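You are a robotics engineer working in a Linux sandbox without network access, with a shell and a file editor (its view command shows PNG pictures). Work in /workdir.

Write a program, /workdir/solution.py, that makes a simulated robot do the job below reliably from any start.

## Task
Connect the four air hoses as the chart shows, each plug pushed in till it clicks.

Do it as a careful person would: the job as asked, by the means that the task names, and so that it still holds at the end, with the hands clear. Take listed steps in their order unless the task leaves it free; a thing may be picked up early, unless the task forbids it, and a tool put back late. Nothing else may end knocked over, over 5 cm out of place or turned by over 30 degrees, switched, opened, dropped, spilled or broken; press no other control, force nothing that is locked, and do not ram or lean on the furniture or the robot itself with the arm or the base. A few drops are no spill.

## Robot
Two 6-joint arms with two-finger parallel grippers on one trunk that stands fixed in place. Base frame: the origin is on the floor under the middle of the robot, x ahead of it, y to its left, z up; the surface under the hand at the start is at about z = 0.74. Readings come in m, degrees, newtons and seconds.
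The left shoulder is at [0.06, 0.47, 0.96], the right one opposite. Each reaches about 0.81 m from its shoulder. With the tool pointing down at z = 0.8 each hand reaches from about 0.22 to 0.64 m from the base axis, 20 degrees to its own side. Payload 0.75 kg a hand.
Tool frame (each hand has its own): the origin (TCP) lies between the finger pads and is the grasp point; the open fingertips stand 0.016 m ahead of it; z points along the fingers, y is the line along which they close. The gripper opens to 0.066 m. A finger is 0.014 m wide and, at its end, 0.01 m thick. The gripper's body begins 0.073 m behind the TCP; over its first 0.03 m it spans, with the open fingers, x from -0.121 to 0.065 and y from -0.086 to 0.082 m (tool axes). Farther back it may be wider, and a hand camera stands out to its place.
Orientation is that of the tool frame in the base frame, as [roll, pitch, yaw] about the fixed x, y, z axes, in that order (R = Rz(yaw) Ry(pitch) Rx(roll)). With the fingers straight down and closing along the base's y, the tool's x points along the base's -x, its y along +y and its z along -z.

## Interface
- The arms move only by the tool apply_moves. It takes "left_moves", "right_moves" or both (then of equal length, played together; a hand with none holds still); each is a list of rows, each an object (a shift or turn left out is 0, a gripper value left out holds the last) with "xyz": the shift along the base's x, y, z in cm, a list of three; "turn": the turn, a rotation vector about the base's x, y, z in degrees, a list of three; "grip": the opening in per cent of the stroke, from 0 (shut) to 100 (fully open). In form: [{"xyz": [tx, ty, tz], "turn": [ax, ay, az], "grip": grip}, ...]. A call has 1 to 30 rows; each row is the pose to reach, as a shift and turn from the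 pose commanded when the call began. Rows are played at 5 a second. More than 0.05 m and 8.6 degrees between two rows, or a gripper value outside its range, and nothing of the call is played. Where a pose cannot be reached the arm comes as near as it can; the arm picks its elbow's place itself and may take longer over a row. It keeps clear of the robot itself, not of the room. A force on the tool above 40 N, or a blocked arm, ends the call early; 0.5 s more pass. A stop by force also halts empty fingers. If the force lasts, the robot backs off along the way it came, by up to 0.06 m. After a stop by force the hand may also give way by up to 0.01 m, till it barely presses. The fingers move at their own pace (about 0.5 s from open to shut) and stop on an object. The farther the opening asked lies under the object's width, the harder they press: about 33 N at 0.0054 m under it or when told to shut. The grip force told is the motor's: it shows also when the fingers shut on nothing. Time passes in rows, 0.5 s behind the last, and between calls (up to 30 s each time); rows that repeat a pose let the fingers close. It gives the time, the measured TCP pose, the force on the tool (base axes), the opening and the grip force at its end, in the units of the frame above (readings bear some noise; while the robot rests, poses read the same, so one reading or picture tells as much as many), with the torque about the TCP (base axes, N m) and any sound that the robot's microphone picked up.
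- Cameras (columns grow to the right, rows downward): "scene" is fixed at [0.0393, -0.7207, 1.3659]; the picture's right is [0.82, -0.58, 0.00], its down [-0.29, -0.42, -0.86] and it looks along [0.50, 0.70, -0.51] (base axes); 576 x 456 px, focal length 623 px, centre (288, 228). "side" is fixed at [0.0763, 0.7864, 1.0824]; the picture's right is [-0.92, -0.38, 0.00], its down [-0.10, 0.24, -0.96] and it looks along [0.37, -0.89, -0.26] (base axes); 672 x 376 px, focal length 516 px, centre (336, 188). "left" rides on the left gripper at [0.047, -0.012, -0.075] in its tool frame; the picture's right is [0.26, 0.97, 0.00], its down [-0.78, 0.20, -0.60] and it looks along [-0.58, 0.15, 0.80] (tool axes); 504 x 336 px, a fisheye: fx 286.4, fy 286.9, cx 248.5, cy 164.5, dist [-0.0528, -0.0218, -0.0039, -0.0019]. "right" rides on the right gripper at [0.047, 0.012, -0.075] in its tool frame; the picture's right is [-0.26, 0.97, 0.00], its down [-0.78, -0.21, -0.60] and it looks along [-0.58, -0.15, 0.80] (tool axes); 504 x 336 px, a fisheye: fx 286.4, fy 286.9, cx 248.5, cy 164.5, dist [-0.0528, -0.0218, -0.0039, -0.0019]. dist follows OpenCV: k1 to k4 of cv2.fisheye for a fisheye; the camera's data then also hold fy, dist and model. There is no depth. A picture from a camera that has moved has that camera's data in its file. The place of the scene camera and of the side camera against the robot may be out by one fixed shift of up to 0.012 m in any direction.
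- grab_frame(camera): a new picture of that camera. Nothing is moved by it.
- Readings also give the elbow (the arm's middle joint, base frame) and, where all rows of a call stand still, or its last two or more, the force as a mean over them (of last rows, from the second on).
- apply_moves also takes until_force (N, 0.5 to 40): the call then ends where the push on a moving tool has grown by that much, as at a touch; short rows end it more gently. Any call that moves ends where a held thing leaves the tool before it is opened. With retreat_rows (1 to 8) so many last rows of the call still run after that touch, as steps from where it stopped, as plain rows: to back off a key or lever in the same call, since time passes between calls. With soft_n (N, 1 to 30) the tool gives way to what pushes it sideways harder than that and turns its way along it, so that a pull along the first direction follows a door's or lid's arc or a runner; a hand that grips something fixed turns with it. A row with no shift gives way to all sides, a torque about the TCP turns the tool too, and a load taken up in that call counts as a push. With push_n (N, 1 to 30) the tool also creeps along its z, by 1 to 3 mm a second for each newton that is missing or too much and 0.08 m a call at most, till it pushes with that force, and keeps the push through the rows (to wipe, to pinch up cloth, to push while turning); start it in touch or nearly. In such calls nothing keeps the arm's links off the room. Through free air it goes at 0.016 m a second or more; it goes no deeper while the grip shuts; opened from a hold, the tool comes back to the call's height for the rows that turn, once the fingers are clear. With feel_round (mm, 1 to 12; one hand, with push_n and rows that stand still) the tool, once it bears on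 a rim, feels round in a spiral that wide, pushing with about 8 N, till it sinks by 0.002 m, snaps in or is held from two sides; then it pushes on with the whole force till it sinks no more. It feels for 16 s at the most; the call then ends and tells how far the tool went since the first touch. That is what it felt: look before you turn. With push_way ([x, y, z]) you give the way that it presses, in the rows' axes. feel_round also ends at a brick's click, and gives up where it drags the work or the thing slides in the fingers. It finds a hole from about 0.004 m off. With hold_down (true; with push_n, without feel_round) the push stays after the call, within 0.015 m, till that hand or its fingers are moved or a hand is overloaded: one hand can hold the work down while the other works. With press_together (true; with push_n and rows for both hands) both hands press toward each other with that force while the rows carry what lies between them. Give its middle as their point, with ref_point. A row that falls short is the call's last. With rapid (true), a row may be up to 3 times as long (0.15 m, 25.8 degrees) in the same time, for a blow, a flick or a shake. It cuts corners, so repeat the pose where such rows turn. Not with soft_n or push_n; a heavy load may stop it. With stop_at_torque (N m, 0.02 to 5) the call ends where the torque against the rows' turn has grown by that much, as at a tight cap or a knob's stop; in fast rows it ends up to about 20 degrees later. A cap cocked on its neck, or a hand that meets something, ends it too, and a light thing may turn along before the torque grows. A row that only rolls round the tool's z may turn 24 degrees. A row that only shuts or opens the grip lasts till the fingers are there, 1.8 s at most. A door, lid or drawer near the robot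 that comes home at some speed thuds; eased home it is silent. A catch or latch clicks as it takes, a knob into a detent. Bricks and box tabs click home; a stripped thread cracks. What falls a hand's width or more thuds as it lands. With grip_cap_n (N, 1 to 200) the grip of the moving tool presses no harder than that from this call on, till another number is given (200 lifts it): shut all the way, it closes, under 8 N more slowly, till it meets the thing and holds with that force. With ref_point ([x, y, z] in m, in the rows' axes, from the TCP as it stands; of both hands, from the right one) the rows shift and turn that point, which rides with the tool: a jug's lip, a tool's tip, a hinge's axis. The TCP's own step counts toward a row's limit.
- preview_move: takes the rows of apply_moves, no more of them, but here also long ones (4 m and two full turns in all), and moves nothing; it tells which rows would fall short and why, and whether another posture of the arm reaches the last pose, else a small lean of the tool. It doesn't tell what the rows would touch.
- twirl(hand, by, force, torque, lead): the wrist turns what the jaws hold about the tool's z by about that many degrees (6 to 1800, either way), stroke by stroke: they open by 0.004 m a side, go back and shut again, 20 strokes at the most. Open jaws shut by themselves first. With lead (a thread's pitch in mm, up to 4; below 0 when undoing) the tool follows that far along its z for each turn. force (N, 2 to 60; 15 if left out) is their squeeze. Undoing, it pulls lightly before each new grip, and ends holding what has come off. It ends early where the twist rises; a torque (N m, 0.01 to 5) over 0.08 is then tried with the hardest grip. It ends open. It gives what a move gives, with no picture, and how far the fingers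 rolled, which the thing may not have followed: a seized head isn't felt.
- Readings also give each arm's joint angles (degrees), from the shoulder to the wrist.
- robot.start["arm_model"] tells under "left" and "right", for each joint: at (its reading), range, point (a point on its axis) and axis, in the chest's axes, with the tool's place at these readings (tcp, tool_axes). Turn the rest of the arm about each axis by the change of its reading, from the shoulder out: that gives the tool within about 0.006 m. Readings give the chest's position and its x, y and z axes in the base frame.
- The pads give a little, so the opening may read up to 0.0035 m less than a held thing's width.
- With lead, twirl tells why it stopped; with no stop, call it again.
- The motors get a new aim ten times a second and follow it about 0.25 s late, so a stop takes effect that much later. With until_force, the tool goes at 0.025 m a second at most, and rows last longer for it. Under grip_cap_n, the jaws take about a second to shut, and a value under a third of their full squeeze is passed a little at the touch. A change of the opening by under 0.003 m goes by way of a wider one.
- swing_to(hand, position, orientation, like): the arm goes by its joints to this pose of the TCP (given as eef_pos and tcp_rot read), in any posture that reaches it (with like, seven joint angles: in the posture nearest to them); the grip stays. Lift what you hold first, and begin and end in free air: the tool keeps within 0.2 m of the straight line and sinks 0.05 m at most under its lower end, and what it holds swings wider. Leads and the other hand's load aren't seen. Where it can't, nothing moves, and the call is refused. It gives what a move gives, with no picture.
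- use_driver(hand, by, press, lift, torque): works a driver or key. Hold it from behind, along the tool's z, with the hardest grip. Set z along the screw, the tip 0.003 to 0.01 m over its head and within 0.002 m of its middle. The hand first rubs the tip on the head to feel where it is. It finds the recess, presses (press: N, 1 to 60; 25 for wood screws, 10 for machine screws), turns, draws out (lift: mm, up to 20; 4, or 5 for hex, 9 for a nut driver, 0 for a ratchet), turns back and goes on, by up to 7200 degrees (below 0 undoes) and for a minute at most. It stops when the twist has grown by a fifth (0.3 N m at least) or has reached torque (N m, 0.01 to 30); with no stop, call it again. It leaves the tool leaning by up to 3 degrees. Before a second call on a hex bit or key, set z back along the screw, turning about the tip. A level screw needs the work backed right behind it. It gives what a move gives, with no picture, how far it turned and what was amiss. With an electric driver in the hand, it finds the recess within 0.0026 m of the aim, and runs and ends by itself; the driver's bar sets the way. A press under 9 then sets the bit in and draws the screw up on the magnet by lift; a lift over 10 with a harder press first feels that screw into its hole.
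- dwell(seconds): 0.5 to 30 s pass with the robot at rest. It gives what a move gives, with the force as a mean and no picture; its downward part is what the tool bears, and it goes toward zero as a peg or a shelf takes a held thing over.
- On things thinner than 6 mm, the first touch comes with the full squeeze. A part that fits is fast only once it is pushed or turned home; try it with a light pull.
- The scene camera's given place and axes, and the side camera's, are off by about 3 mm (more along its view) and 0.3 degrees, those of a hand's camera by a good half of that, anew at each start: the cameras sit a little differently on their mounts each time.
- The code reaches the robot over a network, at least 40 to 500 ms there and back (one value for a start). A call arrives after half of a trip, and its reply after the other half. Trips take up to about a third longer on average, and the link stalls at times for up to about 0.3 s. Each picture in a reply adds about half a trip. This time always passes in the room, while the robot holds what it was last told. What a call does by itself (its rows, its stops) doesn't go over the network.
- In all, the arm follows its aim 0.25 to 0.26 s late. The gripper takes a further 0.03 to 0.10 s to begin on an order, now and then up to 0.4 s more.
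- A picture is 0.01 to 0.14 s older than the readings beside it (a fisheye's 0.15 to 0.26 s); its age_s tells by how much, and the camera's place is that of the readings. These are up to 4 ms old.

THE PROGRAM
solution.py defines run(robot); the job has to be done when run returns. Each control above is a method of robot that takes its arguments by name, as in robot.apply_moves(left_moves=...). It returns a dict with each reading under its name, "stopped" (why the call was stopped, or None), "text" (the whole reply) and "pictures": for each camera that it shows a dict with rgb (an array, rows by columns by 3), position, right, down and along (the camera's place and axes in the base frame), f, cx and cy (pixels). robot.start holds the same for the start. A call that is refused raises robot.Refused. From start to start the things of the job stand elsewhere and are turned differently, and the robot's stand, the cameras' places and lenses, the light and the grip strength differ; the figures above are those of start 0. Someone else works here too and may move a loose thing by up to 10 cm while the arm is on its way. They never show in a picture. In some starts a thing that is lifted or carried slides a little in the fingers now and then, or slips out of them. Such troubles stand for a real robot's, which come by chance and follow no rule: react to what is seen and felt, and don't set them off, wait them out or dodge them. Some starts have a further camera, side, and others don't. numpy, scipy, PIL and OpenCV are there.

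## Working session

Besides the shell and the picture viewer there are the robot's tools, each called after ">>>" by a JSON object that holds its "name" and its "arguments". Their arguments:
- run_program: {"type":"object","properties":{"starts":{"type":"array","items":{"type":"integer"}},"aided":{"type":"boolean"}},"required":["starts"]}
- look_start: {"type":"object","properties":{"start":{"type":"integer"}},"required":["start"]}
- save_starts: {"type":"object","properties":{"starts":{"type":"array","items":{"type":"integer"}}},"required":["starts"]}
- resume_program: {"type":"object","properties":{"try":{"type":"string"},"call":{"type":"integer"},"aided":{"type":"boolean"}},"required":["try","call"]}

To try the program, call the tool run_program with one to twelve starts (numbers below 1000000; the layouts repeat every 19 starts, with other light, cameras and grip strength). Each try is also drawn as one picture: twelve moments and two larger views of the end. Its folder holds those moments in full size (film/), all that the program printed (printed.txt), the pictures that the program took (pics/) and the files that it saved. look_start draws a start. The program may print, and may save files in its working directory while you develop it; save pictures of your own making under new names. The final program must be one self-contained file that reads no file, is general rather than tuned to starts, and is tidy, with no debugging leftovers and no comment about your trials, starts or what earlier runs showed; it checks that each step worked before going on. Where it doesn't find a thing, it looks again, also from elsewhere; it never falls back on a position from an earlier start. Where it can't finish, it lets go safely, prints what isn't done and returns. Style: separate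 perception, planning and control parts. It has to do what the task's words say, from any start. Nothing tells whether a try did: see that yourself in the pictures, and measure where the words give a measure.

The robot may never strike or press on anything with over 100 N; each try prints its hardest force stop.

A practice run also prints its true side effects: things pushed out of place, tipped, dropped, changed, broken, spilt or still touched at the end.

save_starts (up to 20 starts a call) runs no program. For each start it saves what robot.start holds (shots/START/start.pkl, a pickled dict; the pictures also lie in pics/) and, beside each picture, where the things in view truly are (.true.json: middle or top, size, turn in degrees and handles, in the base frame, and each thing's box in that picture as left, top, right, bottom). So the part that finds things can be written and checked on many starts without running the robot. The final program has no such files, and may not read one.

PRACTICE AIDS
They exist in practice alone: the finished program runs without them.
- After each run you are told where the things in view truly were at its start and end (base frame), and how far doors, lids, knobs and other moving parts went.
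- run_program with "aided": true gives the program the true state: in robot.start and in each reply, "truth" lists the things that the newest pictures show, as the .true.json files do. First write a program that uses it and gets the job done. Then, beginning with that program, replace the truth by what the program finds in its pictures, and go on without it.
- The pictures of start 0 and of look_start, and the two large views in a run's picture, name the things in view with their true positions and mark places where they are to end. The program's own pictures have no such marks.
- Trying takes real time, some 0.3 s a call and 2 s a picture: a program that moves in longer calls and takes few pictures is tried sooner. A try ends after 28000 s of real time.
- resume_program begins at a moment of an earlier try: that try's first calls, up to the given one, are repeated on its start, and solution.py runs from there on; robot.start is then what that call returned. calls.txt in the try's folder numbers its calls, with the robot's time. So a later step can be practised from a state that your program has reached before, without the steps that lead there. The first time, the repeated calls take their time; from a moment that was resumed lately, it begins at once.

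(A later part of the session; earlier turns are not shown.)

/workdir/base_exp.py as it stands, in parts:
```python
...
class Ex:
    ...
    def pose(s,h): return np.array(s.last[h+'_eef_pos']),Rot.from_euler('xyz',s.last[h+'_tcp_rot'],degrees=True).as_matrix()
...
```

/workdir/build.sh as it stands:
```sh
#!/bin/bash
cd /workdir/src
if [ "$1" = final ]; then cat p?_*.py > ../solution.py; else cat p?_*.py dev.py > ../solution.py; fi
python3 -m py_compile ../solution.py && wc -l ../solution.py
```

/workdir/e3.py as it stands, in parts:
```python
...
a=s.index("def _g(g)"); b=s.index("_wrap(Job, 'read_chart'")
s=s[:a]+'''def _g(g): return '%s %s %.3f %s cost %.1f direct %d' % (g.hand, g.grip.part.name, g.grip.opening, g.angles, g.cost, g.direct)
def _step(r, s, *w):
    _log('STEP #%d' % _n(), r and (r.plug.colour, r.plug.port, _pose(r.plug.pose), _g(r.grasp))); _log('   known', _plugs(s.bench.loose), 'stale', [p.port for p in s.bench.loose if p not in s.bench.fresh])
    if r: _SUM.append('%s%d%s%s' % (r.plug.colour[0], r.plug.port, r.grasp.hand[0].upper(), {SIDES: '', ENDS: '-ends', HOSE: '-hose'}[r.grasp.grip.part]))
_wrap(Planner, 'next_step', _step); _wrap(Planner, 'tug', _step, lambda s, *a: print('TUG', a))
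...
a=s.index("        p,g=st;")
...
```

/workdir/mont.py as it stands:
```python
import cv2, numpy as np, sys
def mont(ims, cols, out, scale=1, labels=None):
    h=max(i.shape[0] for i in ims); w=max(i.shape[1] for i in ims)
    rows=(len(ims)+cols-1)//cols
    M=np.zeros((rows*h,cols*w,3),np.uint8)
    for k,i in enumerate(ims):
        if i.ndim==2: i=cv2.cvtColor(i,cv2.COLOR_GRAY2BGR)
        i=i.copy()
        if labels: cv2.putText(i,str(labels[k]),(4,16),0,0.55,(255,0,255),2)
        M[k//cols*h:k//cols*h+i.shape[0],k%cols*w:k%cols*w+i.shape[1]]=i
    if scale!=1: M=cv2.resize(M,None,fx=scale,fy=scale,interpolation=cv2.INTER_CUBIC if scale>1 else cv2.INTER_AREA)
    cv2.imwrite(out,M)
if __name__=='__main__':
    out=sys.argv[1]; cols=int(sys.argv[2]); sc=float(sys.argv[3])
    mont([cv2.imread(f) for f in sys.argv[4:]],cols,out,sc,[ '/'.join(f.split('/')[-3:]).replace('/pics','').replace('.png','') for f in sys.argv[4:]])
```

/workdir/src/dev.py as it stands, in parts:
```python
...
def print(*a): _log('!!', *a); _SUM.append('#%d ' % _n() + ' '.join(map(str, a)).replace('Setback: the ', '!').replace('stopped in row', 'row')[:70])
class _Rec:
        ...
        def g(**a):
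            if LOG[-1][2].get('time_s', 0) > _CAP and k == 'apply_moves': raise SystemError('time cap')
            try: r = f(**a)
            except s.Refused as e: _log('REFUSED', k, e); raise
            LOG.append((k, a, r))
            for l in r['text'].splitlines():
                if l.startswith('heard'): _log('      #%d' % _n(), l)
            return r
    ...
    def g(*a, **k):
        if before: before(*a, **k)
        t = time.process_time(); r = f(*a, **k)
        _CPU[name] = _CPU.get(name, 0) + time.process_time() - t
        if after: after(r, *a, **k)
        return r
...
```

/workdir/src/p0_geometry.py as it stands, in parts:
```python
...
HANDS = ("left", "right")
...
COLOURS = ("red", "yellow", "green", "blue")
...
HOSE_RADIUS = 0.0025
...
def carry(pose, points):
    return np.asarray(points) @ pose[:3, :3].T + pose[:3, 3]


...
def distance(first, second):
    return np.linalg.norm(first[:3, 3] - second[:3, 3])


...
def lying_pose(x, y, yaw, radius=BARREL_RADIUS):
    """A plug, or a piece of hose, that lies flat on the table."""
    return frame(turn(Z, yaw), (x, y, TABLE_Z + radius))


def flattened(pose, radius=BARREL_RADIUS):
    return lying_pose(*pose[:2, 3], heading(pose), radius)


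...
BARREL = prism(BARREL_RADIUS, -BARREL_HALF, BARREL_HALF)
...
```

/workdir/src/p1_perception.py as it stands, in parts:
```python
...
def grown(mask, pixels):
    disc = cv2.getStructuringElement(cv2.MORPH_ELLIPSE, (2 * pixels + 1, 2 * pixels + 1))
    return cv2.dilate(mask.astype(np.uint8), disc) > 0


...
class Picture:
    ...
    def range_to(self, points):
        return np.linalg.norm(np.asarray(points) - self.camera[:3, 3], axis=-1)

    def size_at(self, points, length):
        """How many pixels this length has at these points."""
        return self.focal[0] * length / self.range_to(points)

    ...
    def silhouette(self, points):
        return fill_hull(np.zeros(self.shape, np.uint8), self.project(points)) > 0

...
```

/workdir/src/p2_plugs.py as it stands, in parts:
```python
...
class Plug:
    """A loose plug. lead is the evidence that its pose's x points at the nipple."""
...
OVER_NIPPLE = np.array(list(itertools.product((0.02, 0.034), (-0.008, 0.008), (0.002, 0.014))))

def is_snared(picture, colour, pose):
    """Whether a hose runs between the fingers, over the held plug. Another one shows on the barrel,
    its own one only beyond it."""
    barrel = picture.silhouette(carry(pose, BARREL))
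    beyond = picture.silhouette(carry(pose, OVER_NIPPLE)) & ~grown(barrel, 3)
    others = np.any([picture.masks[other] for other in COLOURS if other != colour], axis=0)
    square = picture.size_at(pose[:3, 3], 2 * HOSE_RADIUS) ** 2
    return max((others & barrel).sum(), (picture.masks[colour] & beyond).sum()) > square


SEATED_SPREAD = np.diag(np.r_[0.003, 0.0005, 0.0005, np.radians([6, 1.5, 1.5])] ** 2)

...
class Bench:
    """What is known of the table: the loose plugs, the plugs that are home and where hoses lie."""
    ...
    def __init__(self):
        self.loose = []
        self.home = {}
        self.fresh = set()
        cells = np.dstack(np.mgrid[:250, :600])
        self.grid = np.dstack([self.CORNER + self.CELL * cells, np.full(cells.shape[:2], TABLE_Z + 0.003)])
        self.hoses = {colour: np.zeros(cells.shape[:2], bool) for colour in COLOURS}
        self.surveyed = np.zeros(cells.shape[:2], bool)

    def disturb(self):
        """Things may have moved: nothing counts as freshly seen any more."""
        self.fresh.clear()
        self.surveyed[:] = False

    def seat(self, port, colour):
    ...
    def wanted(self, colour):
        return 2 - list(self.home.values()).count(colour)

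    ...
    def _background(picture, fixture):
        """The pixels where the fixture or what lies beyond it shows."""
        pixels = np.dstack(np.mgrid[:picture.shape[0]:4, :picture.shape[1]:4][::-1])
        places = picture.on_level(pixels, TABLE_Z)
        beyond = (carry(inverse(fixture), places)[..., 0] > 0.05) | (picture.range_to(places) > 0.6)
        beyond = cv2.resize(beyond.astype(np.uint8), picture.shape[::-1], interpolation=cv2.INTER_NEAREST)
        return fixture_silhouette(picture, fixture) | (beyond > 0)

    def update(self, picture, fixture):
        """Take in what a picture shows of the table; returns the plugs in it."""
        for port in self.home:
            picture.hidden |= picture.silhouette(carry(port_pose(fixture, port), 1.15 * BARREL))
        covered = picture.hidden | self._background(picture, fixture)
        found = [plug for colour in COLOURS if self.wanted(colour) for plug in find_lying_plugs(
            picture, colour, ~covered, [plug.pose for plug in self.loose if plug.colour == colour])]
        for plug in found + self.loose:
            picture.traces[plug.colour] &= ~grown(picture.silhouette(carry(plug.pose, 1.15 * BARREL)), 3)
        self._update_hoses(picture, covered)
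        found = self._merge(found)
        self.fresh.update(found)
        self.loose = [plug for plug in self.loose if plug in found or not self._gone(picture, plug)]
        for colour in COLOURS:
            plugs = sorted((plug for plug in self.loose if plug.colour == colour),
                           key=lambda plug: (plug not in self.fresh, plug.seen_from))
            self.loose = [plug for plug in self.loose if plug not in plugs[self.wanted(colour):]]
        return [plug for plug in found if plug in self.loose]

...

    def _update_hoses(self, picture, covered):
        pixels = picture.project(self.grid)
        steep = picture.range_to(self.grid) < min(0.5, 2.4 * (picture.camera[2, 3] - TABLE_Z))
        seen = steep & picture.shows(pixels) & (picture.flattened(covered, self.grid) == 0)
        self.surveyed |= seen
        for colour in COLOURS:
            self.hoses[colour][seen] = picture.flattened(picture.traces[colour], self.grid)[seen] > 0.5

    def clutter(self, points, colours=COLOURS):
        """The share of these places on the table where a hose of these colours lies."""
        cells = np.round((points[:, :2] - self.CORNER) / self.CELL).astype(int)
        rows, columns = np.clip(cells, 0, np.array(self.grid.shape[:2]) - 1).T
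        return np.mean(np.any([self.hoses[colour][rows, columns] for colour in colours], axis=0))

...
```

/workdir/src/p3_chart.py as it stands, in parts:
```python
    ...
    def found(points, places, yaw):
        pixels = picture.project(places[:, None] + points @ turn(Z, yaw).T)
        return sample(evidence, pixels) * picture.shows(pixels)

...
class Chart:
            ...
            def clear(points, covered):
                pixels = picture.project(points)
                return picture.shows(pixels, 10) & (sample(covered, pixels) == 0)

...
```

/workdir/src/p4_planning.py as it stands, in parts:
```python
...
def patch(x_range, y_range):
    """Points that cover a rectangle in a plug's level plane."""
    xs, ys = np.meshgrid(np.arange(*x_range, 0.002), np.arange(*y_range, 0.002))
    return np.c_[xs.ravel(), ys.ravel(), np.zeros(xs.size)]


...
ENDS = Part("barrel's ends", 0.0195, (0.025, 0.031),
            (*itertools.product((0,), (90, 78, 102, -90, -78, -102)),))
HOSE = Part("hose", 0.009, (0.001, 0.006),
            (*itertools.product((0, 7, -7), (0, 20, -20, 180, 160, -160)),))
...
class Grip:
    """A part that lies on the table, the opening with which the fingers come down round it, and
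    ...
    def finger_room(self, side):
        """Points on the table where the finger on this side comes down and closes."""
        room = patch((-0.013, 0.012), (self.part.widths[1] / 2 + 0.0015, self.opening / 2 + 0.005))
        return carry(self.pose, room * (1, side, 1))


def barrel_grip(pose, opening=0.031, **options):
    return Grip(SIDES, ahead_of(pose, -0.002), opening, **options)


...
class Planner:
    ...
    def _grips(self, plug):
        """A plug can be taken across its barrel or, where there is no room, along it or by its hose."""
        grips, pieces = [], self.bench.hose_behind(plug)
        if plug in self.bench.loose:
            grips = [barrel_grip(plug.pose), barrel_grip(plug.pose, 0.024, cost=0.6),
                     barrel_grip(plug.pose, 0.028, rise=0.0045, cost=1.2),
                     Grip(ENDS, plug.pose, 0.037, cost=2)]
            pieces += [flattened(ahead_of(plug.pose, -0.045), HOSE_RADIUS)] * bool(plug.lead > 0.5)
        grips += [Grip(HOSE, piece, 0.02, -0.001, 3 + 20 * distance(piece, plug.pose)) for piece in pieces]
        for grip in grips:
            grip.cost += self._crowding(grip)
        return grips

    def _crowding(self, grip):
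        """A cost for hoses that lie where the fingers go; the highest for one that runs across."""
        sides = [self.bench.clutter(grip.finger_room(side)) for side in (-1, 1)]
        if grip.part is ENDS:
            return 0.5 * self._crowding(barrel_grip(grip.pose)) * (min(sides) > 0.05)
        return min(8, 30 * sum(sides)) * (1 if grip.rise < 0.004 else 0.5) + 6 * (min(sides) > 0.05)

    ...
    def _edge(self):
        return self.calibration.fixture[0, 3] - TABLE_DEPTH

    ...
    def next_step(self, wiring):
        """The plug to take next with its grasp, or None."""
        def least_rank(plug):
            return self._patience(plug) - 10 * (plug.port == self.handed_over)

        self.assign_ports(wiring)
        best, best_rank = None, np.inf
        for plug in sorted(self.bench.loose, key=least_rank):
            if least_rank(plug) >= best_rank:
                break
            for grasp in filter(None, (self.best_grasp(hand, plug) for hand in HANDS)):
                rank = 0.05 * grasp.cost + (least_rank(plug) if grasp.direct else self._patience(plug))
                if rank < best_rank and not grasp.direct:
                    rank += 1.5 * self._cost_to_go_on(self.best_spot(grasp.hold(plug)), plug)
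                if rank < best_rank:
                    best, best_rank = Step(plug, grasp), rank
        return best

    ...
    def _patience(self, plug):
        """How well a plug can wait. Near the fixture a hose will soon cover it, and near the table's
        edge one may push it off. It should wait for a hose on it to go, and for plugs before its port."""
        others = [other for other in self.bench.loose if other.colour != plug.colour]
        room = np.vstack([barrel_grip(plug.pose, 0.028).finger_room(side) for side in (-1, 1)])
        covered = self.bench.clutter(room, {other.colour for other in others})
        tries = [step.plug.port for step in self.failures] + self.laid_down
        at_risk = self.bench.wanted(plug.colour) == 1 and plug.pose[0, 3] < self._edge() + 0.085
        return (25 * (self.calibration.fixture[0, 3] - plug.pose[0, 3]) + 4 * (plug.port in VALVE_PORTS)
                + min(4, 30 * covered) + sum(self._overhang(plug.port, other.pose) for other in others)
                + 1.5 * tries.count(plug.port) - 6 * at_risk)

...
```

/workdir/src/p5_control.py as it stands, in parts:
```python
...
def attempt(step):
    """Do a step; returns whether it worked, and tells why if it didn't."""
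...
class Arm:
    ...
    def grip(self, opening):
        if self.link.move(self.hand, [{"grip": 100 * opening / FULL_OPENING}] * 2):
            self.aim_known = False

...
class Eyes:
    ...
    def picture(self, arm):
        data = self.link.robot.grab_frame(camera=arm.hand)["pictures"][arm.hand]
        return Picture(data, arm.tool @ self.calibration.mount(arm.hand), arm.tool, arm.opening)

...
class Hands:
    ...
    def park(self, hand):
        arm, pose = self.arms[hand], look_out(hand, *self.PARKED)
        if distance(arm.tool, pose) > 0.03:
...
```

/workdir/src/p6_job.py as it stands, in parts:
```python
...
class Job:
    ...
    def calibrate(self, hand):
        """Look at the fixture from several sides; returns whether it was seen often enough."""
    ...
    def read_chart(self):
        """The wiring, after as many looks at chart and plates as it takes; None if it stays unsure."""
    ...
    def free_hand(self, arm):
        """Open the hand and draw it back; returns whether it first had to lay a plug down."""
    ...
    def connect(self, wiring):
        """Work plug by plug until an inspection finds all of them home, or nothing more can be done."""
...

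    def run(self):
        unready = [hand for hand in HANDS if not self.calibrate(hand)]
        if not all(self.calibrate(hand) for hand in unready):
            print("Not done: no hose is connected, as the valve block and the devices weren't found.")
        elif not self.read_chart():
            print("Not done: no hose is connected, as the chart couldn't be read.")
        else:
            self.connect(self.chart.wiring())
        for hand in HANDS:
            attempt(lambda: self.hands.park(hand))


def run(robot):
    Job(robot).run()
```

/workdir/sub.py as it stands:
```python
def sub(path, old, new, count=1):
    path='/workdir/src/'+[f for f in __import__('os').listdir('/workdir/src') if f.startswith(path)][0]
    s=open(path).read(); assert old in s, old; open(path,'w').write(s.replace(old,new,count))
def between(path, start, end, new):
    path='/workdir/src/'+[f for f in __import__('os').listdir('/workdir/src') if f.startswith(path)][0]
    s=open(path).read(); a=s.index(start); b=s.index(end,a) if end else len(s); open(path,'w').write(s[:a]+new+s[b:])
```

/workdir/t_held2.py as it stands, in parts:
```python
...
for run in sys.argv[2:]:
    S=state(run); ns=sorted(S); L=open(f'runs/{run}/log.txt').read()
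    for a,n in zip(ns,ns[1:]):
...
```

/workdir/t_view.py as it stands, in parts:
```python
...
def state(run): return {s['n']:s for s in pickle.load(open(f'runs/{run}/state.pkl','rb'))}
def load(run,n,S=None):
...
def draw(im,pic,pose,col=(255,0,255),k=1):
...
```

```bash
cd /workdir && for d in runs/01[1-7]_start*; do echo -n "$(basename $d): "; grep -h "chart#\|t=" $d/printed.txt | tail -1 | sed 's/[rgby][0-7][LR] ok //g; s/chart#[0-9]* //' | cut -c1-260; done
```

```text
011_start0: g7R lay g7R click r1L lay r1L click y6R click g3R click r5L click b0L click y2R NOCLICK #250 press_seated (2, 'yellow', np.float64(0.011012940284712613)) click b4L #267 Setback: the left arm didn't get where it should. #269 Setback: the left arm didn't get whe
011_start1: g7R click r1L lay r1L click y6R lay y6R click b0L click r5L miss click b4L click g3R lay g3L click y2L #291 Setback: the yellow plug doesn't stay where it is seen. y2L #302 Setback: the fingers closed to 0.1 mm, not on the yellow plug alone. y2L lay y2L click 
011_start16: g7R lay g7R miss click r1L lay #111 Setback: there is no clear way for the left hand. lay #112 Setback: the left arm: stopped in row 4 (left hand): the force on the tool passed its limit at 46 N (the readi b0L click r1L lay r1L click y6R click b4L click r5L la
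011_start17: r1L lay r1L lay r1L click y6R miss click g7R click r5L lay r5R click b0L click g3R miss miss click y2R #274 Setback: the fingers closed to 2.4 mm, not on the yellow plug alone. y2R click b4L NOCLICK #323 press_seated (4, 'blue', np.float64(0.010692125929713067
011_start5: r1L lay r1L click b0L click y6R click g7R #142 Setback: the right arm: stopped in row 5 (right hand): the held thing left the tool; the commanded pose is now g7R #157 Setback: the right arm: stopped in row 5 (right hand): the held thing left the tool; the comm
011_start9: b0L click r1L click y6R lay y6R click g7R #159 Setback: the right arm: stopped in row 4 (right hand): the held thing left the tool; the commanded pose is now g7R #173 Setback: the fingers closed to 0.2 mm, not on the green plug alone. g7R #190 Setback: the fin
012_start0: 013_start21: 66 Setback: the right arm didn't get where it should. #266 Setback: there is no place to lay the yellow plug down. #266 Setback: there is no place to lay the yellow plug down. #269 Setback: the right arm didn't get where it should. y2L lay #282 Setback: the le
013_start22: g7R click r1L click b0L click g3R click y6R click r5L click b4L click y2R lay y2L click inspect t=538
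013_start23: #11 Not done: no hose is connected, as the valve block and the devices weren't found. t=20
013_start25: etback: the fingers closed to 0.0 mm, not on the green plug alone. g3L #360 Setback: the fingers closed to 0.1 mm, not on the green plug alone. g3L #376 Setback: the fingers closed to 0.0 mm, not on the green plug alone. g3R #390 Setback: the green plug isn't 
013_start26: g7R lay g7R click b0L click r1L click y6R click b4L click g3R click r5L click y2L click inspect t=487
013_start27: g7R lay g7R click r1L click y6R click g3R miss click r5R click b0L click y2R click b4L lay b4R lay b4R click inspect t=484
013_start28:     if LOG[-1][2].get('t t=1218
013_start29: g7R click r1L click b0L click g3R click y6R miss click r5L lay r5R click b4R click y2R #223 Setback: the yellow plug isn't where it was. y2R click inspect t=415
013_start32: r1L lay r1L click g7R click b0L click y6R click g3R miss miss click r5L lay r5R click y2R click b4L #252 Setback: the blue plug isn't between the fingers. b4L click inspect t=447
013_start33: ack: the yellow plug isn't where it was. b0L lay b0L click y6R #195 Setback: the yellow plug isn't where it was. r5L lay r5R click y6R #243 Setback: the yellow plug isn't where it was. g3R #249 Setback: the green plug isn't where it was. y6R #260 Setback: ther
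013_start35: g7R lay g7R click b0L click r1L lay r1L click y6R click g3R lay g3R click r5L lay r5R click b4L #295 Setback: the left arm: stopped in row 4 (left hand): the arm was blocked; the commanded pose is now the measur NOCLICK #300 press_seated (4, 'blue', np.float64
013_start37: e commanded pose is now t g7R click r1L #106 Setback: the left arm: stopped in row 4 (left hand): the held thing left the tool; the commanded pose is now t r1L #120 Setback: the fingers closed to 27.4 mm, not on the red plug alone. #122 Setback: the left arm: 
014_start23: g7R #54 !green plug can't be put in as it is held. lay y6R miss ok b0L lay b4L lay inspect t=529
014_start28: g7R-ends lay y6R miss miss ok y2R lay r5R-ends lay inspect t=572
014_start37: r1L-ends lay r5L-hose lay r5L lay g3R #289 pull True [ 9.94 -0.03  1.6 ] ok #292 press_seated 3 (0.4952 -0.0749 0.7800) yaw 0.7 pitch 0.0 #302 pull False [3.58 0.12 0.25] NOCLICK #316 pull False [ 6.07 -0.42  0.92] NOCLICK #328 pull False [ 5.82 -0.62  0.34] N
015_start35: g7R-ends lay r1L-ends lay r5L lay y2R #235 !yellow plug can't be put in as it is held. lay inspect t=591
015_start37: r1L-ends lay b4L lay r5L r5L r5L-hose lay inspect t=648
015_start38: g7R-ends lay g7R miss ok r1L lay g3R #167 !green plug can't be put in as it is held. lay inspect t=591
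015_start39: g7R #54 !green plug can't be put in as it is held. lay r1L-ends lay r5L #208 !red plug can't be put in as it is held. lay #209 !left arm: row 15 (left hand): the force on the tool passed its limit  back r5L #223 !red plug isn't where it was. g3R lay y2L #300 !
015_start43: WRONG #62 Not done: no hose is connected, as the chart couldn't be read. t=162
015_start45: g7R-ends lay y2L lay y2L #157 !yellow plug can't be put in as it is held. lay g7L-ends lay g7R-hose lay inspect t=616
015_start46: g7R lay y6R-ends lay inspect t=573
015_start48: g7R-ends lay r5L lay y6R #225 !yellow plug can't be put in as it is held. lay y2R miss miss #287 !yellow plug can't be put in as it is held. lay inspect t=726
016_start39: 0.0790 0.7800) yaw 0.4 pitch 0.0 ok #308 press_seated 5 (0.4929 0.0350 0.7800) yaw 0.4 pitch 0.0 #319 pull True [ 9.78 -0.54  1.26] NOCLICK #323 press_seated 2 (0.4923 0.1670 0.7800) yaw 0.4 pitch 0.0 ok #334 press_seated 1 (0.4909 0.2730 0.7800) yaw 0.4 pitch
016_start43: pull True [11.57 -0.28  1.63] NOCLICK #421 press_seated 4 (0.4903 0.0293 0.7800) yaw 0.1 pitch 0.0 ok #432 press_seated 5 (0.4911 -0.0147 0.7800) yaw 0.1 pitch 0.0 #444 pull True [9.74 0.1  1.14] NOCLICK #448 press_seated 6 (0.4921 -0.1206 0.7800) yaw 0.1 pitc
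017_start40: b0L #69 !blue plug can't be put in as it is held. lay r5L lay y6R-hose #177 !yellow plug isn't where it was. y6R-hose lay #213 !right arm didn't get where it should. lay y2R SNARED #233 !yellow plug can't be put in as it is held. lay inspect y2R #255 !yellow p
017_start41: r5L SNARED #218 !red plug can't be put in as it is held. lay r5L #235 !fingers closed to 2.0 mm, not on the red barrel alone. r5R-ends lay inspect t=504
017_start42: g7R #46 !green plug can't be put in as it is held. lay b4L lay inspect t=490
017_start44: g3R NOCLICK ok y2R lay inspect t=438
017_start47: g7R-ends lay y2R lay r5R-ends lay inspect t=539
017_start49: r1L #47 !red plug can't be put in as it is held. lay g7R-ends lay b0L-ends lay r1L-hose SNARED #164 !red plug can't be put in as it is held. lay y2R lay r5R lay inspect t=563
017_start50: WRONG #61 Not done: no hose is connected, as the chart couldn't be read. t=148
017_start51: r1L-ends lay r5L lay inspect t=445
017_start52: g7R-ends lay r5L lay inspect t=479
017_start53: r1L-ends lay y2R lay y2L miss ok inspect t=615
017_start55:   File "solution t=134
017_start56: WRONG #62 Not done: no hose is connected, as the chart couldn't be read. t=169
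```

```bash
cd /workdir && cat > t_over.py <<'EOF'
from t_view import *
import re,glob
TOP=patch((-0.013,0.014),(-0.004,0.005))
ims=[];lab=[]
for d in sorted(glob.glob('runs/01[457]_start*')):
    run=d[5:]; S=state(run); lines=open(d+'/log.txt').read().split('\n'); last=None; cnt=0
    for i,l in enumerate(lines):
        m=re.match(r'\s*#(\d+) plugs',l)
        if m: n=int(m.group(1))
        if l.startswith('  REGARD'): last=(n,l)
        if re.search(r'#\d+ grip 0 ',l) and last:
            n0,rl=last; last=None; cnt+=1
            xyz=np.array(re.search(r'\(([-\d.]+) ([-\d.]+) ([-\d.]+)\) yaw',rl).groups(),float)
            after=' '.join(lines[i:i+4]); held=re.search(r'firm (\w+) snared (\w+)',after)
            pic,im,s=load(run,n0,S); b=Bench(); b.home=dict(s['home']); b.loose=[Plug(c,p,2,0.2,port) for c,p,port in s['loose']]
            b.update(pic,s['fixture'])
            if not b.loose: continue
            p=min(b.loose,key=lambda p:np.linalg.norm(p.pose[:3,3]-xyz))
            over=b.clutter(carry(p.pose,TOP)); g=barrel_grip(p.pose); sides=[b.clutter(g.finger_room(k)) for k in(-1,1)]
            if over>0.01 or (held and held.group(2)=='True'):
                print(run,n0,p.colour,'over %.2f'%over,np.round(sides,2),rl[9:50],held and held.groups(),l.split()[3])
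                ims.append(im); lab.append(f'{run}#{n0} {over:.2f}')
mont(ims[:16],4,'v/a.png',0.75,lab[:16])
EOF
time python t_over.py
```

```text
014_start23 215 blue over 0.36 [0.   0.42] left hose 0.020 (28, 0, 0) cost 7.9 direc None 0.0024
014_start28 248 red over 0.34 [0. 0.] right barrel's ends 0.037 (28, 0, 90) cos None 0.0268
015_start37 265 red over 0.26 [0. 0.] left hose 0.020 (28, 0, 0) cost 8.2 direc None 0.003
015_start39 295 yellow over 0.44 [0. 0.] left barrel 0.031 (22, 0, 0) cost 0.3 dir None 0.0155
017_start40 208 yellow over 0.01 [0. 0.] right hose 0.020 (28, 0, 0) cost 8.7 dire ('False', 'False') 0.0026
017_start40 229 yellow over 0.24 [0.36 0.  ] right barrel 0.028 (28, 0, 0) cost 5.2 di ('False', 'True') 0.016
017_start41 214 red over 0.00 [0.22 0.  ] left barrel 0.028 (28, -7, 0) cost 6.6 di ('False', 'True') 0.0156
017_start41 244 red over 0.73 [0.15 0.22] right barrel's ends 0.037 (28, 0, 90) cos ('False', 'False') 0.0268
017_start47 233 red over 0.47 [0. 0.] right barrel's ends 0.037 (28, 0, 90) cos ('False', 'False') 0.0271
017_start49 160 red over 0.00 [0. 0.] left barrel 0.028 (28, 0, 0) cost 6.0 dir ('False', 'True') 0.0156
real	2m11.638s
user	2m7.571s
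sys	0m3.916s
```

View /workdir/v/a.png

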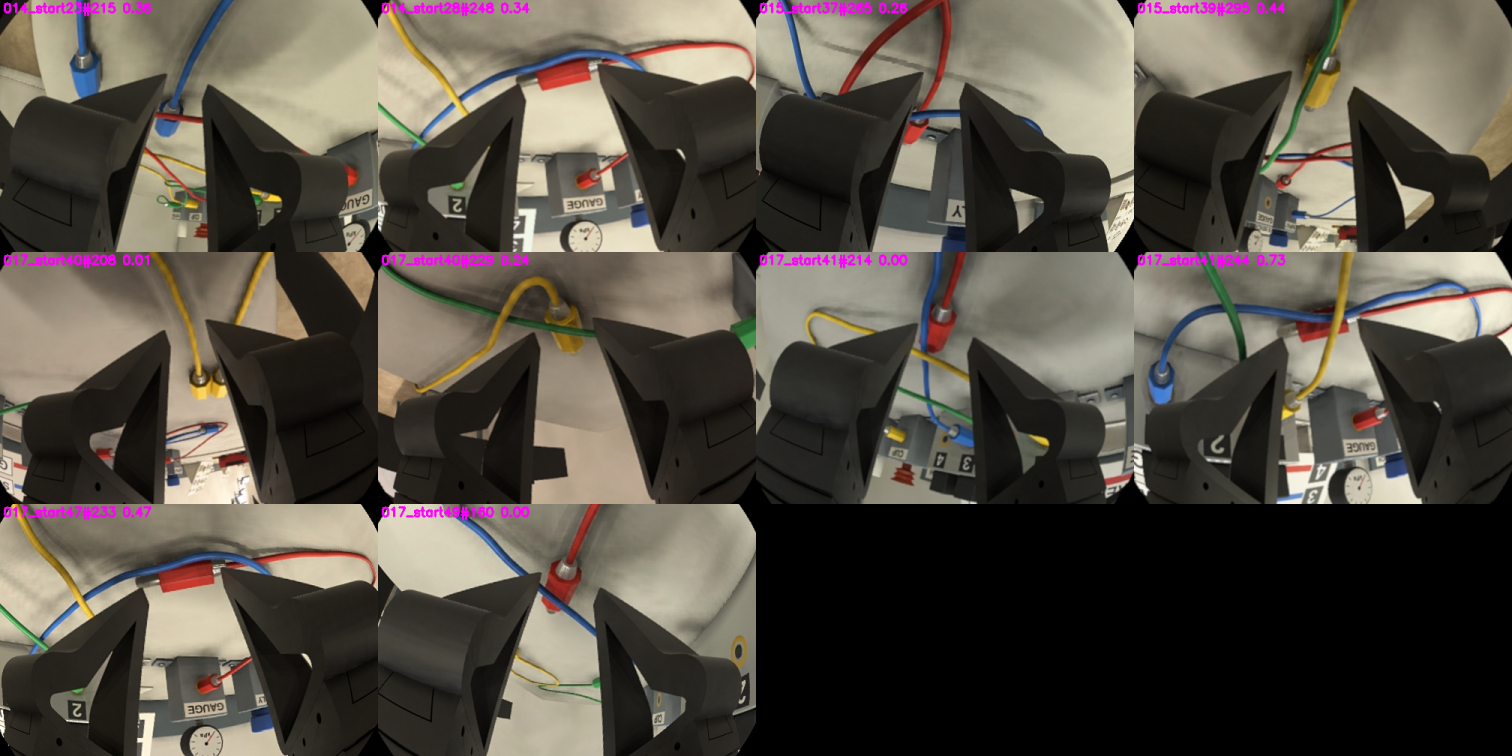

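```bash
cd /workdir && python - <<'EOF'
import re,glob,collections
C=collections.Counter()
for d in sorted(glob.glob('runs/01[4567]_start*')):
    lines=open(d+'/log.txt').read().split('\n'); last=None
    for i,l in enumerate(lines):
        if l.startswith('  REGARD'): last=l
        if re.search(r'#\d+ grip 0 ',l) and last:
            m=re.match(r'  REGARD (\w+) (.*?) (0\.\d+) (\(.*?\)) cost ([\d.]+) direct (\d)',last); last=None
            after=' '.join(lines[i:i+4]); held=re.search(r'firm (\w+)',after); sn='snared True' in after
            C[m.group(2),m.group(3)]+=1
            base=float(m.group(5))-(0 if m.group(6)=='1' else 4)
            if m.group(2)=='barrel' and (m.group(3)!='0.031' or base>3 or not held or held.group(1)=='False'):
                print(d[5:],l.split()[0],m.groups()[2:],'w',l.split()[3],held and held.group(1),'SNARED'*sn)
print(C)
EOF
```

```text
014_start23 #52 ('0.031', '(22, -14, 0)', '2.2', '1') w 0.0164 False 
014_start37 #237 ('0.028', '(35, 0, 0)', '7.5', '0') w 0.0158 True 
015_start37 #243 ('0.024', '(28, 0, 0)', '5.2', '0') w 0.0157 True 
015_start37 #255 ('0.028', '(35, 0, -15)', '9.1', '0') w 0.0156 False 
015_start38 #165 ('0.028', '(35, 0, 0)', '5.5', '1') w 0.0155 False 
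015_start38 #275 ('0.028', '(28, 0, 0)', '7.2', '1') w 0.0157 True 
015_start39 #206 ('0.028', '(28, 0, 0)', '5.2', '1') w 0.0154 False 
015_start39 #233 ('0.031', '(35, -7, 0)', '3.7', '1') w 0.0157 True 
015_start39 #314 ('0.028', '(16, 0, 0)', '6.9', '1') w 0.0158 True 
015_start45 #301 ('0.028', '(22, 0, 0)', '5.8', '1') w 0.0151 True 
015_start46 #146 ('0.024', '(22, 0, 0)', '0.9', '1') w 0.0154 True 
015_start46 #171 ('0.031', '(22, -14, 0)', '3.5', '1') w 0.0153 True 
016_start39 #213 ('0.028', '(28, 0, 0)', '5.2', '1') w 0.0153 False SNARED
016_start43 #129 ('0.028', '(28, 0, 0)', '5.2', '1') w 0.0156 False SNARED
016_start43 #302 ('0.028', '(22, 0, 0)', '12.6', '1') w 0.014 None 
016_start43 #347 ('0.031', '(28, 7, 0)', '5.5', '1') w 0.0165 False 
016_start43 #362 ('0.028', '(28, -7, 0)', '12.4', '1') w 0.0164 True 
016_start43 #380 ('0.031', '(22, 7, 0)', '8.5', '1') w 0.0154 True 
017_start40 #67 ('0.031', '(22, 14, 0)', '2.2', '1') w 0.0159 False 
017_start40 #231 ('0.028', '(28, 0, 0)', '5.2', '1') w 0.016 False SNARED
017_start40 #335 ('0.024', '(22, 0, 0)', '3.1', '1') w 0.0157 True 
017_start41 #216 ('0.028', '(28, -7, 0)', '6.6', '1') w 0.0156 False SNARED
017_start41 #235 ('0.028', '(28, 0, 0)', '7.7', '1') w 0.002 None 
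017_start42 #44 ('0.031', '(22, -14, 0)', '2.2', '1') w 0.0156 False 
017_start44 #139 ('0.024', '(22, 0, 0)', '0.9', '1') w 0.0153 True 
017_start49 #45 ('0.031', '(28, 14, 0)', '1.9', '1') w 0.0162 False 
017_start49 #162 ('0.028', '(28, 0, 0)', '6.0', '1') w 0.0156 False SNARED
017_start49 #287 ('0.028', '(35, 0, 180)', '12.6', '0') w 0.0155 True 
017_start51 #56 ('0.024', '(28, 0, 0)', '2.3', '1') w 0.0155 True 
017_start52 #221 ('0.024', '(28, 0, 0)', '1.8', '1') w 0.0153 True 
017_start53 #246 ('0.024', '(28, 0, 0)', '4.6', '0') w 0.0156 True 
Counter({('barrel', '0.031'): 191, ("barrel's ends", '0.037'): 26, ('barrel', '0.028'): 16, ('barrel', '0.024'): 7, ('hose', '0.020'): 5})
```

```bash
cd /workdir && python - <<'EOF'
from sub import *
between('p2','def is_snared(','SEATED_SPREAD =','''def is_covered(picture, colour, pose):
    """Whether a hose of another colour shows on a plug's barrel."""
    others = np.any([picture.masks[other] for other in COLOURS if other != colour], axis=0)
    return others[picture.silhouette(carry(pose, BARREL))].sum() > hose_patch(picture, pose)


def is_snared(picture, colour, pose):
    """Whether a hose runs between the fingers, over the held plug; its own shows only beyond the barrel."""
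    beyond = picture.silhouette(carry(pose, OVER_NIPPLE)) & ~grown(picture.silhouette(carry(pose, BARREL)), 3)
    return is_covered(picture, colour, pose) or picture.masks[colour][beyond].sum() > hose_patch(picture, pose)


''')
sub('p2','def is_covered(','''def hose_patch(picture, pose):
    """How many pixels a piece of hose fills here that is as long as it is thick."""
    return picture.size_at(pose[:3, 3], 2 * HOSE_RADIUS) ** 2


def is_covered(''')
sub('p2','        self.fresh = set()\n','        self.fresh, self.covered = set(), set()\n')
sub('p2','        self.fresh.clear()\n','        self.fresh.clear()\n        self.covered.clear()\n')
sub('p2','        covered = picture.hidden | self._background(picture, fixture)\n','        blocked = picture.hidden | self._background(picture, fixture)\n')
sub('p2','picture, colour, ~covered, [','picture, colour, ~blocked, [')
sub('p2','self._update_hoses(picture, covered)\n','self._update_hoses(picture, blocked)\n')
sub('p2','def _update_hoses(self, picture, covered):','def _update_hoses(self, picture, blocked):')
sub('p2','picture.flattened(covered, self.grid)','picture.flattened(blocked, self.grid)')
sub('p2','        self.fresh.update(found)\n','''        self.fresh.update(found)
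        self.covered.update(plug for plug in found if picture.range_to(plug.pose[:3, 3]) < 0.13
                            and is_covered(picture, plug.colour, plug.pose))
''')
sub('p4','''            grips = [barrel_grip(plug.pose), barrel_grip(plug.pose, 0.024, cost=0.6),
                     barrel_grip(plug.pose, 0.028, rise=0.0045, cost=1.2),
                     Grip(ENDS, plug.pose, 0.037, cost=2)]
''','''            covered = plug in self.bench.covered
            grips = [barrel_grip(plug.pose, cost=10 * covered),
                     barrel_grip(plug.pose, 0.024, cost=0.6 + 10 * covered),
                     Grip(ENDS, plug.pose, 0.037, cost=2 + 3 * covered)]
''')
sub('p4','3 + 20 * distance(piece, plug.pose)','2 + 45 * distance(piece, plug.pose)')
sub('p4','        return min(8, 30 * sum(sides)) * (1 if grip.rise < 0.004 else 0.5) + 6 * (min(sides) > 0.05)','        return min(8, 35 * sum(sides)) + 6 * (min(sides) > 0.05)')
sub('p4','''                rank = 0.05 * grasp.cost + (least_rank(plug) if grasp.direct else self._patience(plug))
''','''                rank = (0.05 * grasp.cost + 6 * (grasp.grip.part is HOSE)
                        + (least_rank(plug) if grasp.direct else self._patience(plug)))
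''')
sub('p4','''        at_risk = self.bench.wanted(plug.colour) == 1 and plug.pose[0, 3] < self._edge() + 0.085
''','''        alone = len(others) + 1 == len(self.bench.loose)
        at_risk = alone and (self.bench.wanted(plug.colour) == 2 or plug.pose[0, 3] < self._edge() + 0.085)
''')
sub('p4','''Near the fixture a hose will soon cover it, and near the table's
        edge one may push it off. It should wait for a hose on it to go, and for plugs before its port."""''','''Near the fixture a hose will soon cover it. Near the table's edge
        one may push it off, and if its twin is missing, that may hang there and pull at it. It should
        wait for a hose on it to go, and for plugs before its port."""''')
between('p6','    def run(self):','def run(robot):','''    def run(self):
        try:
            unready = [hand for hand in HANDS if not self.calibrate(hand)]
            if not all(self.calibrate(hand) for hand in unready):
                print("Not done: no hose is connected, as the valve block and the devices weren't found.")
            elif wiring := self.read_chart():
                self.connect(wiring)
            else:
                print("Not done: no hose is connected, as the chart couldn't be read.")
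        finally:
            for hand in HANDS:
                self.free_hand(self.hands.arms[hand])
                attempt(lambda: self.hands.park(hand))


''')
EOF
python --version; cat > t_cov.py <<'EOF'
from t_view import *
import re,glob
ims=[];lab=[];tot=0
for d in sorted(glob.glob(sys.argv[1])):
    run=d[5:]; S=state(run); lines=open(d+'/log.txt').read().split('\n')
    for i,l in enumerate(lines):
        m=re.match(r'\s*#(\d+) plugs',l)
        if m: n=int(m.group(1))
        if l.startswith('  REGARD'):
            x,y,z,yaw=map(float,re.search(r'\(([-\d.]+) ([-\d.]+) ([-\d.]+)\) yaw ([-\d.]+)',l).groups())
            pic,im,s=load(run,n,S); pose=lying_pose(x,y,np.radians(yaw)); pose[2,3]=z
            c=min(s['loose'],key=lambda p:distance(p[1],pose))[0] if s['loose'] else None
            if c is None: continue
            others=np.any([pic.masks[o] for o in COLOURS if o!=c],axis=0); r=others[pic.silhouette(carry(pose,BARREL))].sum()/hose_patch(pic,pose); tot+=1
            if r>0.4:
                print(run,n,c,'ratio %.1f range %.3f'%(r,pic.range_to(pose[:3,3])),l[9:60]); draw(im,pic,pose); ims.append(im[:250,100:420]); lab.append(f'{run[-2:]}#{n} {r:.1f}')
print(tot); mont(ims[:25],5,'v/a.png',1,lab[:25])
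EOF
time python t_cov.py 'runs/01[57]_start*'
```

```text
Python 3.13.15
015_start37 265 red ratio 2.3 range 0.170 left hose 0.020 (28, 0, 0) cost 8.2 direct 0 (0.514
015_start39 293 yellow ratio 4.5 range 0.167 left barrel 0.031 (22, 0, 0) cost 0.3 direct 1 (0.3
015_start39 295 yellow ratio 4.1 range 0.120 left barrel 0.031 (22, 0, 0) cost 0.3 direct 1 (0.3
017_start40 227 yellow ratio 2.9 range 0.161 right barrel 0.028 (28, 0, 0) cost 5.2 direct 1 (0.
017_start40 229 yellow ratio 3.0 range 0.124 right barrel 0.028 (28, 0, 0) cost 5.2 direct 1 (0.
017_start41 212 red ratio 2.9 range 0.173 left barrel 0.028 (28, -7, 0) cost 4.8 direct 1 (0.
017_start41 214 red ratio 2.2 range 0.131 left barrel 0.028 (28, -7, 0) cost 6.6 direct 1 (0.
017_start41 242 red ratio 5.4 range 0.169 right barrel's ends 0.037 (28, 0, 90) cost 15.0 dir
017_start41 244 red ratio 6.3 range 0.126 right barrel's ends 0.037 (28, 0, 90) cost 8.0 dire
017_start47 231 red ratio 1.9 range 0.174 right barrel's ends 0.037 (28, 0, 90) cost 6.0 dire
017_start47 233 red ratio 3.8 range 0.118 right barrel's ends 0.037 (28, 0, 90) cost 6.0 dire
017_start49 158 red ratio 2.1 range 0.164 left barrel 0.028 (28, 0, 0) cost 6.3 direct 1 (0.4
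017_start49 160 red ratio 1.8 range 0.122 left barrel 0.028 (28, 0, 0) cost 6.0 direct 1 (0.4
369
real	0m42.903s
user	0m40.786s
sys	0m1.384s
```

View /workdir/v/a.png

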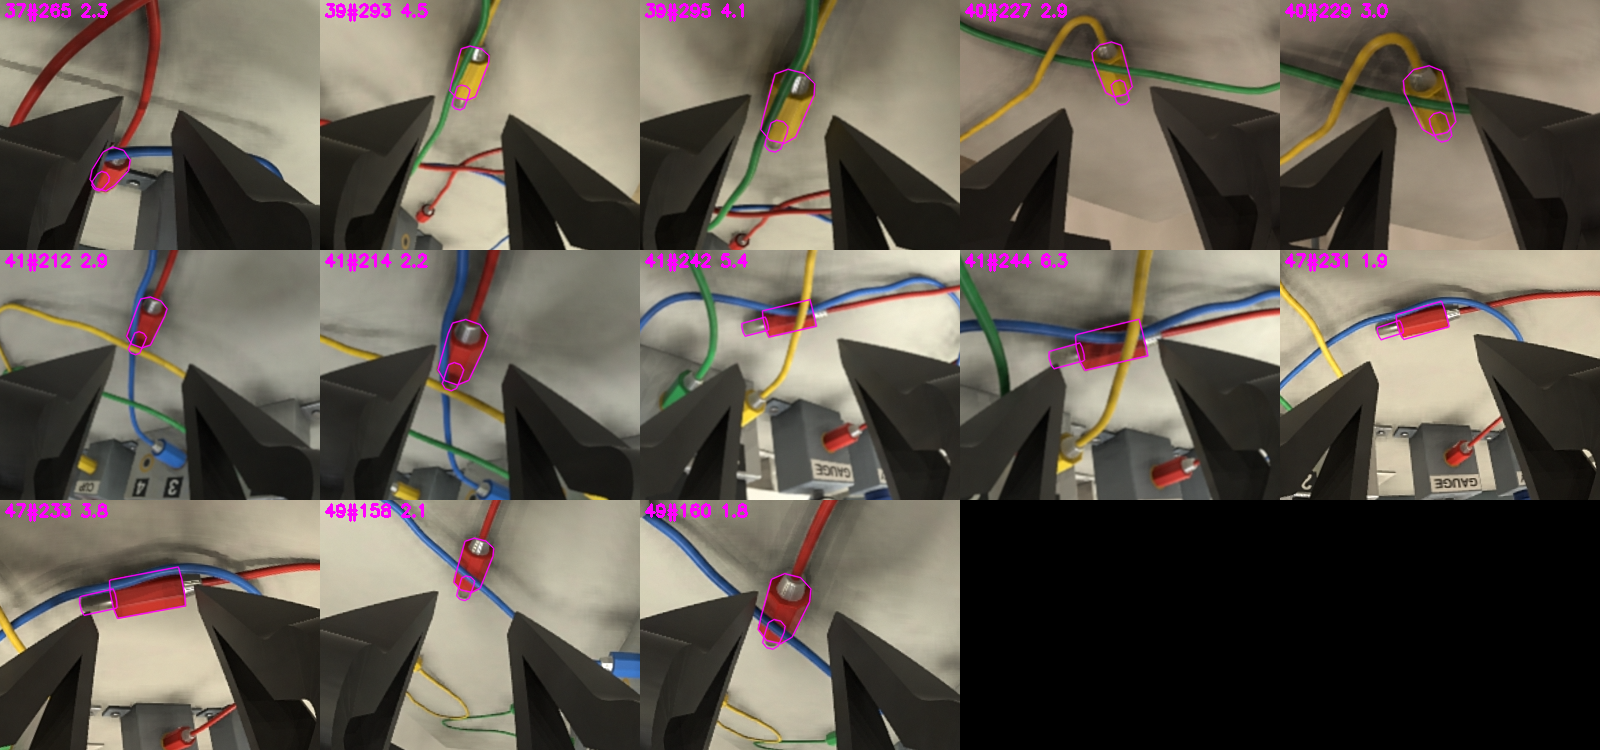

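```bash
cd /workdir && python - <<'EOF'
from sub import *
sub('p2','picture.range_to(plug.pose[:3, 3]) < 0.13\n','picture.range_to(plug.pose[:3, 3]) < 0.19\n')
EOF
./build.sh && python t_state.py 017_start40 170 | tail -3 && python t_plan.py 2 3 17 | tail -40; awk 'length>112{print FILENAME": "FNR" "length}' src/p*.py
```

```text
2446 ../solution.py
yellow 6 [ 278.42 -216.3   747.75] 73 patience 5.7 [('barrel', 0.031, np.float64(0.0)), ('barrel', 0.024, np.float64(0.6)), ("barrel's ends", 0.037, np.float64(2.0)), ('hose', 0.02, np.float64(8.0)), ('hose', 0.02, np.float64(6.6)), ('hose', 0.02, np.float64(5.9)), ('hose', 0.02, np.float64(6.3)), ('hose', 0.02, np.float64(5.2)), ('hose', 0.02, np.float64(7.3)), ('hose', 0.02, np.float64(6.6)), ('hose', 0.02, np.float64(6.2)), ('hose', 0.02, np.float64(5.4))]
    right hose 0.02 (22, 0, 0) 10.5 False [ 277.78 -299.39] (array([417.48, -45.  ]), 61)
-> ('blue', 0, 'right', "barrel's ends")
layout 2 [ 0.51 -0.05] 20 [np.int64(6), np.int64(6)] 44
   red 1 [0.45 0.15] -64 left barrel 0.031 (22, 7, 0) 1.0 True roll 0  t 0.7
   blue 0 [ 0.43 -0.03] -106 left barrel 0.031 (28, 14, 0) 1.9 True roll 0  t 0.3
   yellow 6 [ 0.34 -0.21] 101 right barrel 0.031 (28, 0, 0) 0.0 True roll 0  t 0.7
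   yellow 2 [ 0.28 -0.22] 101 right barrel 0.031 (28, 0, 0) 0.0 True roll 0  t 0.7
   green 7 [ 0.33 -0.07] 99 right barrel 0.031 (22, 0, 0) 0.3 True roll 0  t 1.2
   green 3 [ 0.28 -0.07] 101 right barrel 0.031 (28, 0, 0) 0.0 True roll 0  t 0.9
   red 5 [0.4  0.13] -68 left barrel 0.031 (28, 0, 0) 4.0 False roll None ('spot', array([ 0.38, -0.09]), -51) t 1.0
   red 5 [ 0.38 -0.09] -51 right barrel 0.031 (28, 0, 0) 0.0 True roll 0  t 0.8
   blue 4 [ 0.38 -0.01] -109 left barrel 0.031 (35, 0, 0) 1.2 True roll -16  t 0.3
   done []
layout 3 [0.51 0.  ] 20 [np.int64(6), np.int64(6)] 44
   green 7 [ 0.47 -0.09] 85 right barrel 0.024 (16, -7, 0) 1.9 True roll 0  t 0.7
   red 1 [0.36 0.12] -78 left barrel 0.031 (28, 0, 0) 0.0 True roll 0  t 0.3
   blue 0 [0.34 0.01] -76 left barrel 0.031 (28, 0, 0) 0.0 True roll 0  t 0.2
   yellow 6 [ 0.32 -0.11] 100 right barrel 0.031 (28, 0, 0) 0.0 True roll 0  t 1.4
   yellow 2 [ 0.26 -0.12] 100 right barrel 0.031 (28, 7, 0) 1.5 True roll 16  t 1.3
   blue 4 [ 0.28 -0.  ] -77 right barrel 0.031 (16, 0, 0) 0.6 True roll 0  t 0.2
   green 3 [ 0.41 -0.08] 85 right barrel 0.031 (35, 0, 0) 0.3 True roll 0  t 0.8
   red 5 [0.3  0.12] -93 left barrel 0.031 (28, 0, 0) 0.8 True roll -16  t 0.3
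   done []
layout 17 [0.56 0.  ] 20 [np.int64(6), np.int64(6)] 42
   red 1 [0.52 0.18] -94 left barrel's ends 0.037 (28, 0, 90) 6.0 False roll False ('spot', array([0.43, 0.14]), -114) t 2.0
   red 1 [0.43 0.14] -114 left barrel 0.031 (28, 0, 0) 0.0 True roll 0  t 0.6
   green 7 [ 0.4  -0.07] 67 right barrel 0.031 (28, 0, 0) 0.0 True roll 0  t 1.4
   green 3 [ 0.35 -0.04] 67 right barrel 0.031 (35, 7, 0) 1.5 True roll 8  t 1.0
   yellow 6 [ 0.38 -0.22] 67 right barrel 0.031 (28, 0, 0) 0.0 True roll 0  t 0.7
   yellow 2 [ 0.33 -0.19] 58 right barrel 0.031 (16, 0, 0) 4.6 False roll None ('spot', array([0.38, 0.08]), 57) t 3.3
   yellow 2 [0.38 0.08] 57 left barrel 0.031 (28, 0, 0) 0.0 True roll 0  t 0.2
   blue 0 [0.36 0.14] -47 left barrel 0.031 (16, 0, 0) 0.6 True roll 0  t 0.3
   blue 4 [0.32 0.11] -62 left barrel 0.031 (35, -7, 0) 1.5 True roll -8  t 0.2
   red 5 [0.47 0.18] -94 left barrel 0.031 (28, 0, 0) 4.0 False roll -30  t 3.0
   done []
src/p2_plugs.py: 308 114
src/p5_control.py: 131 114
```

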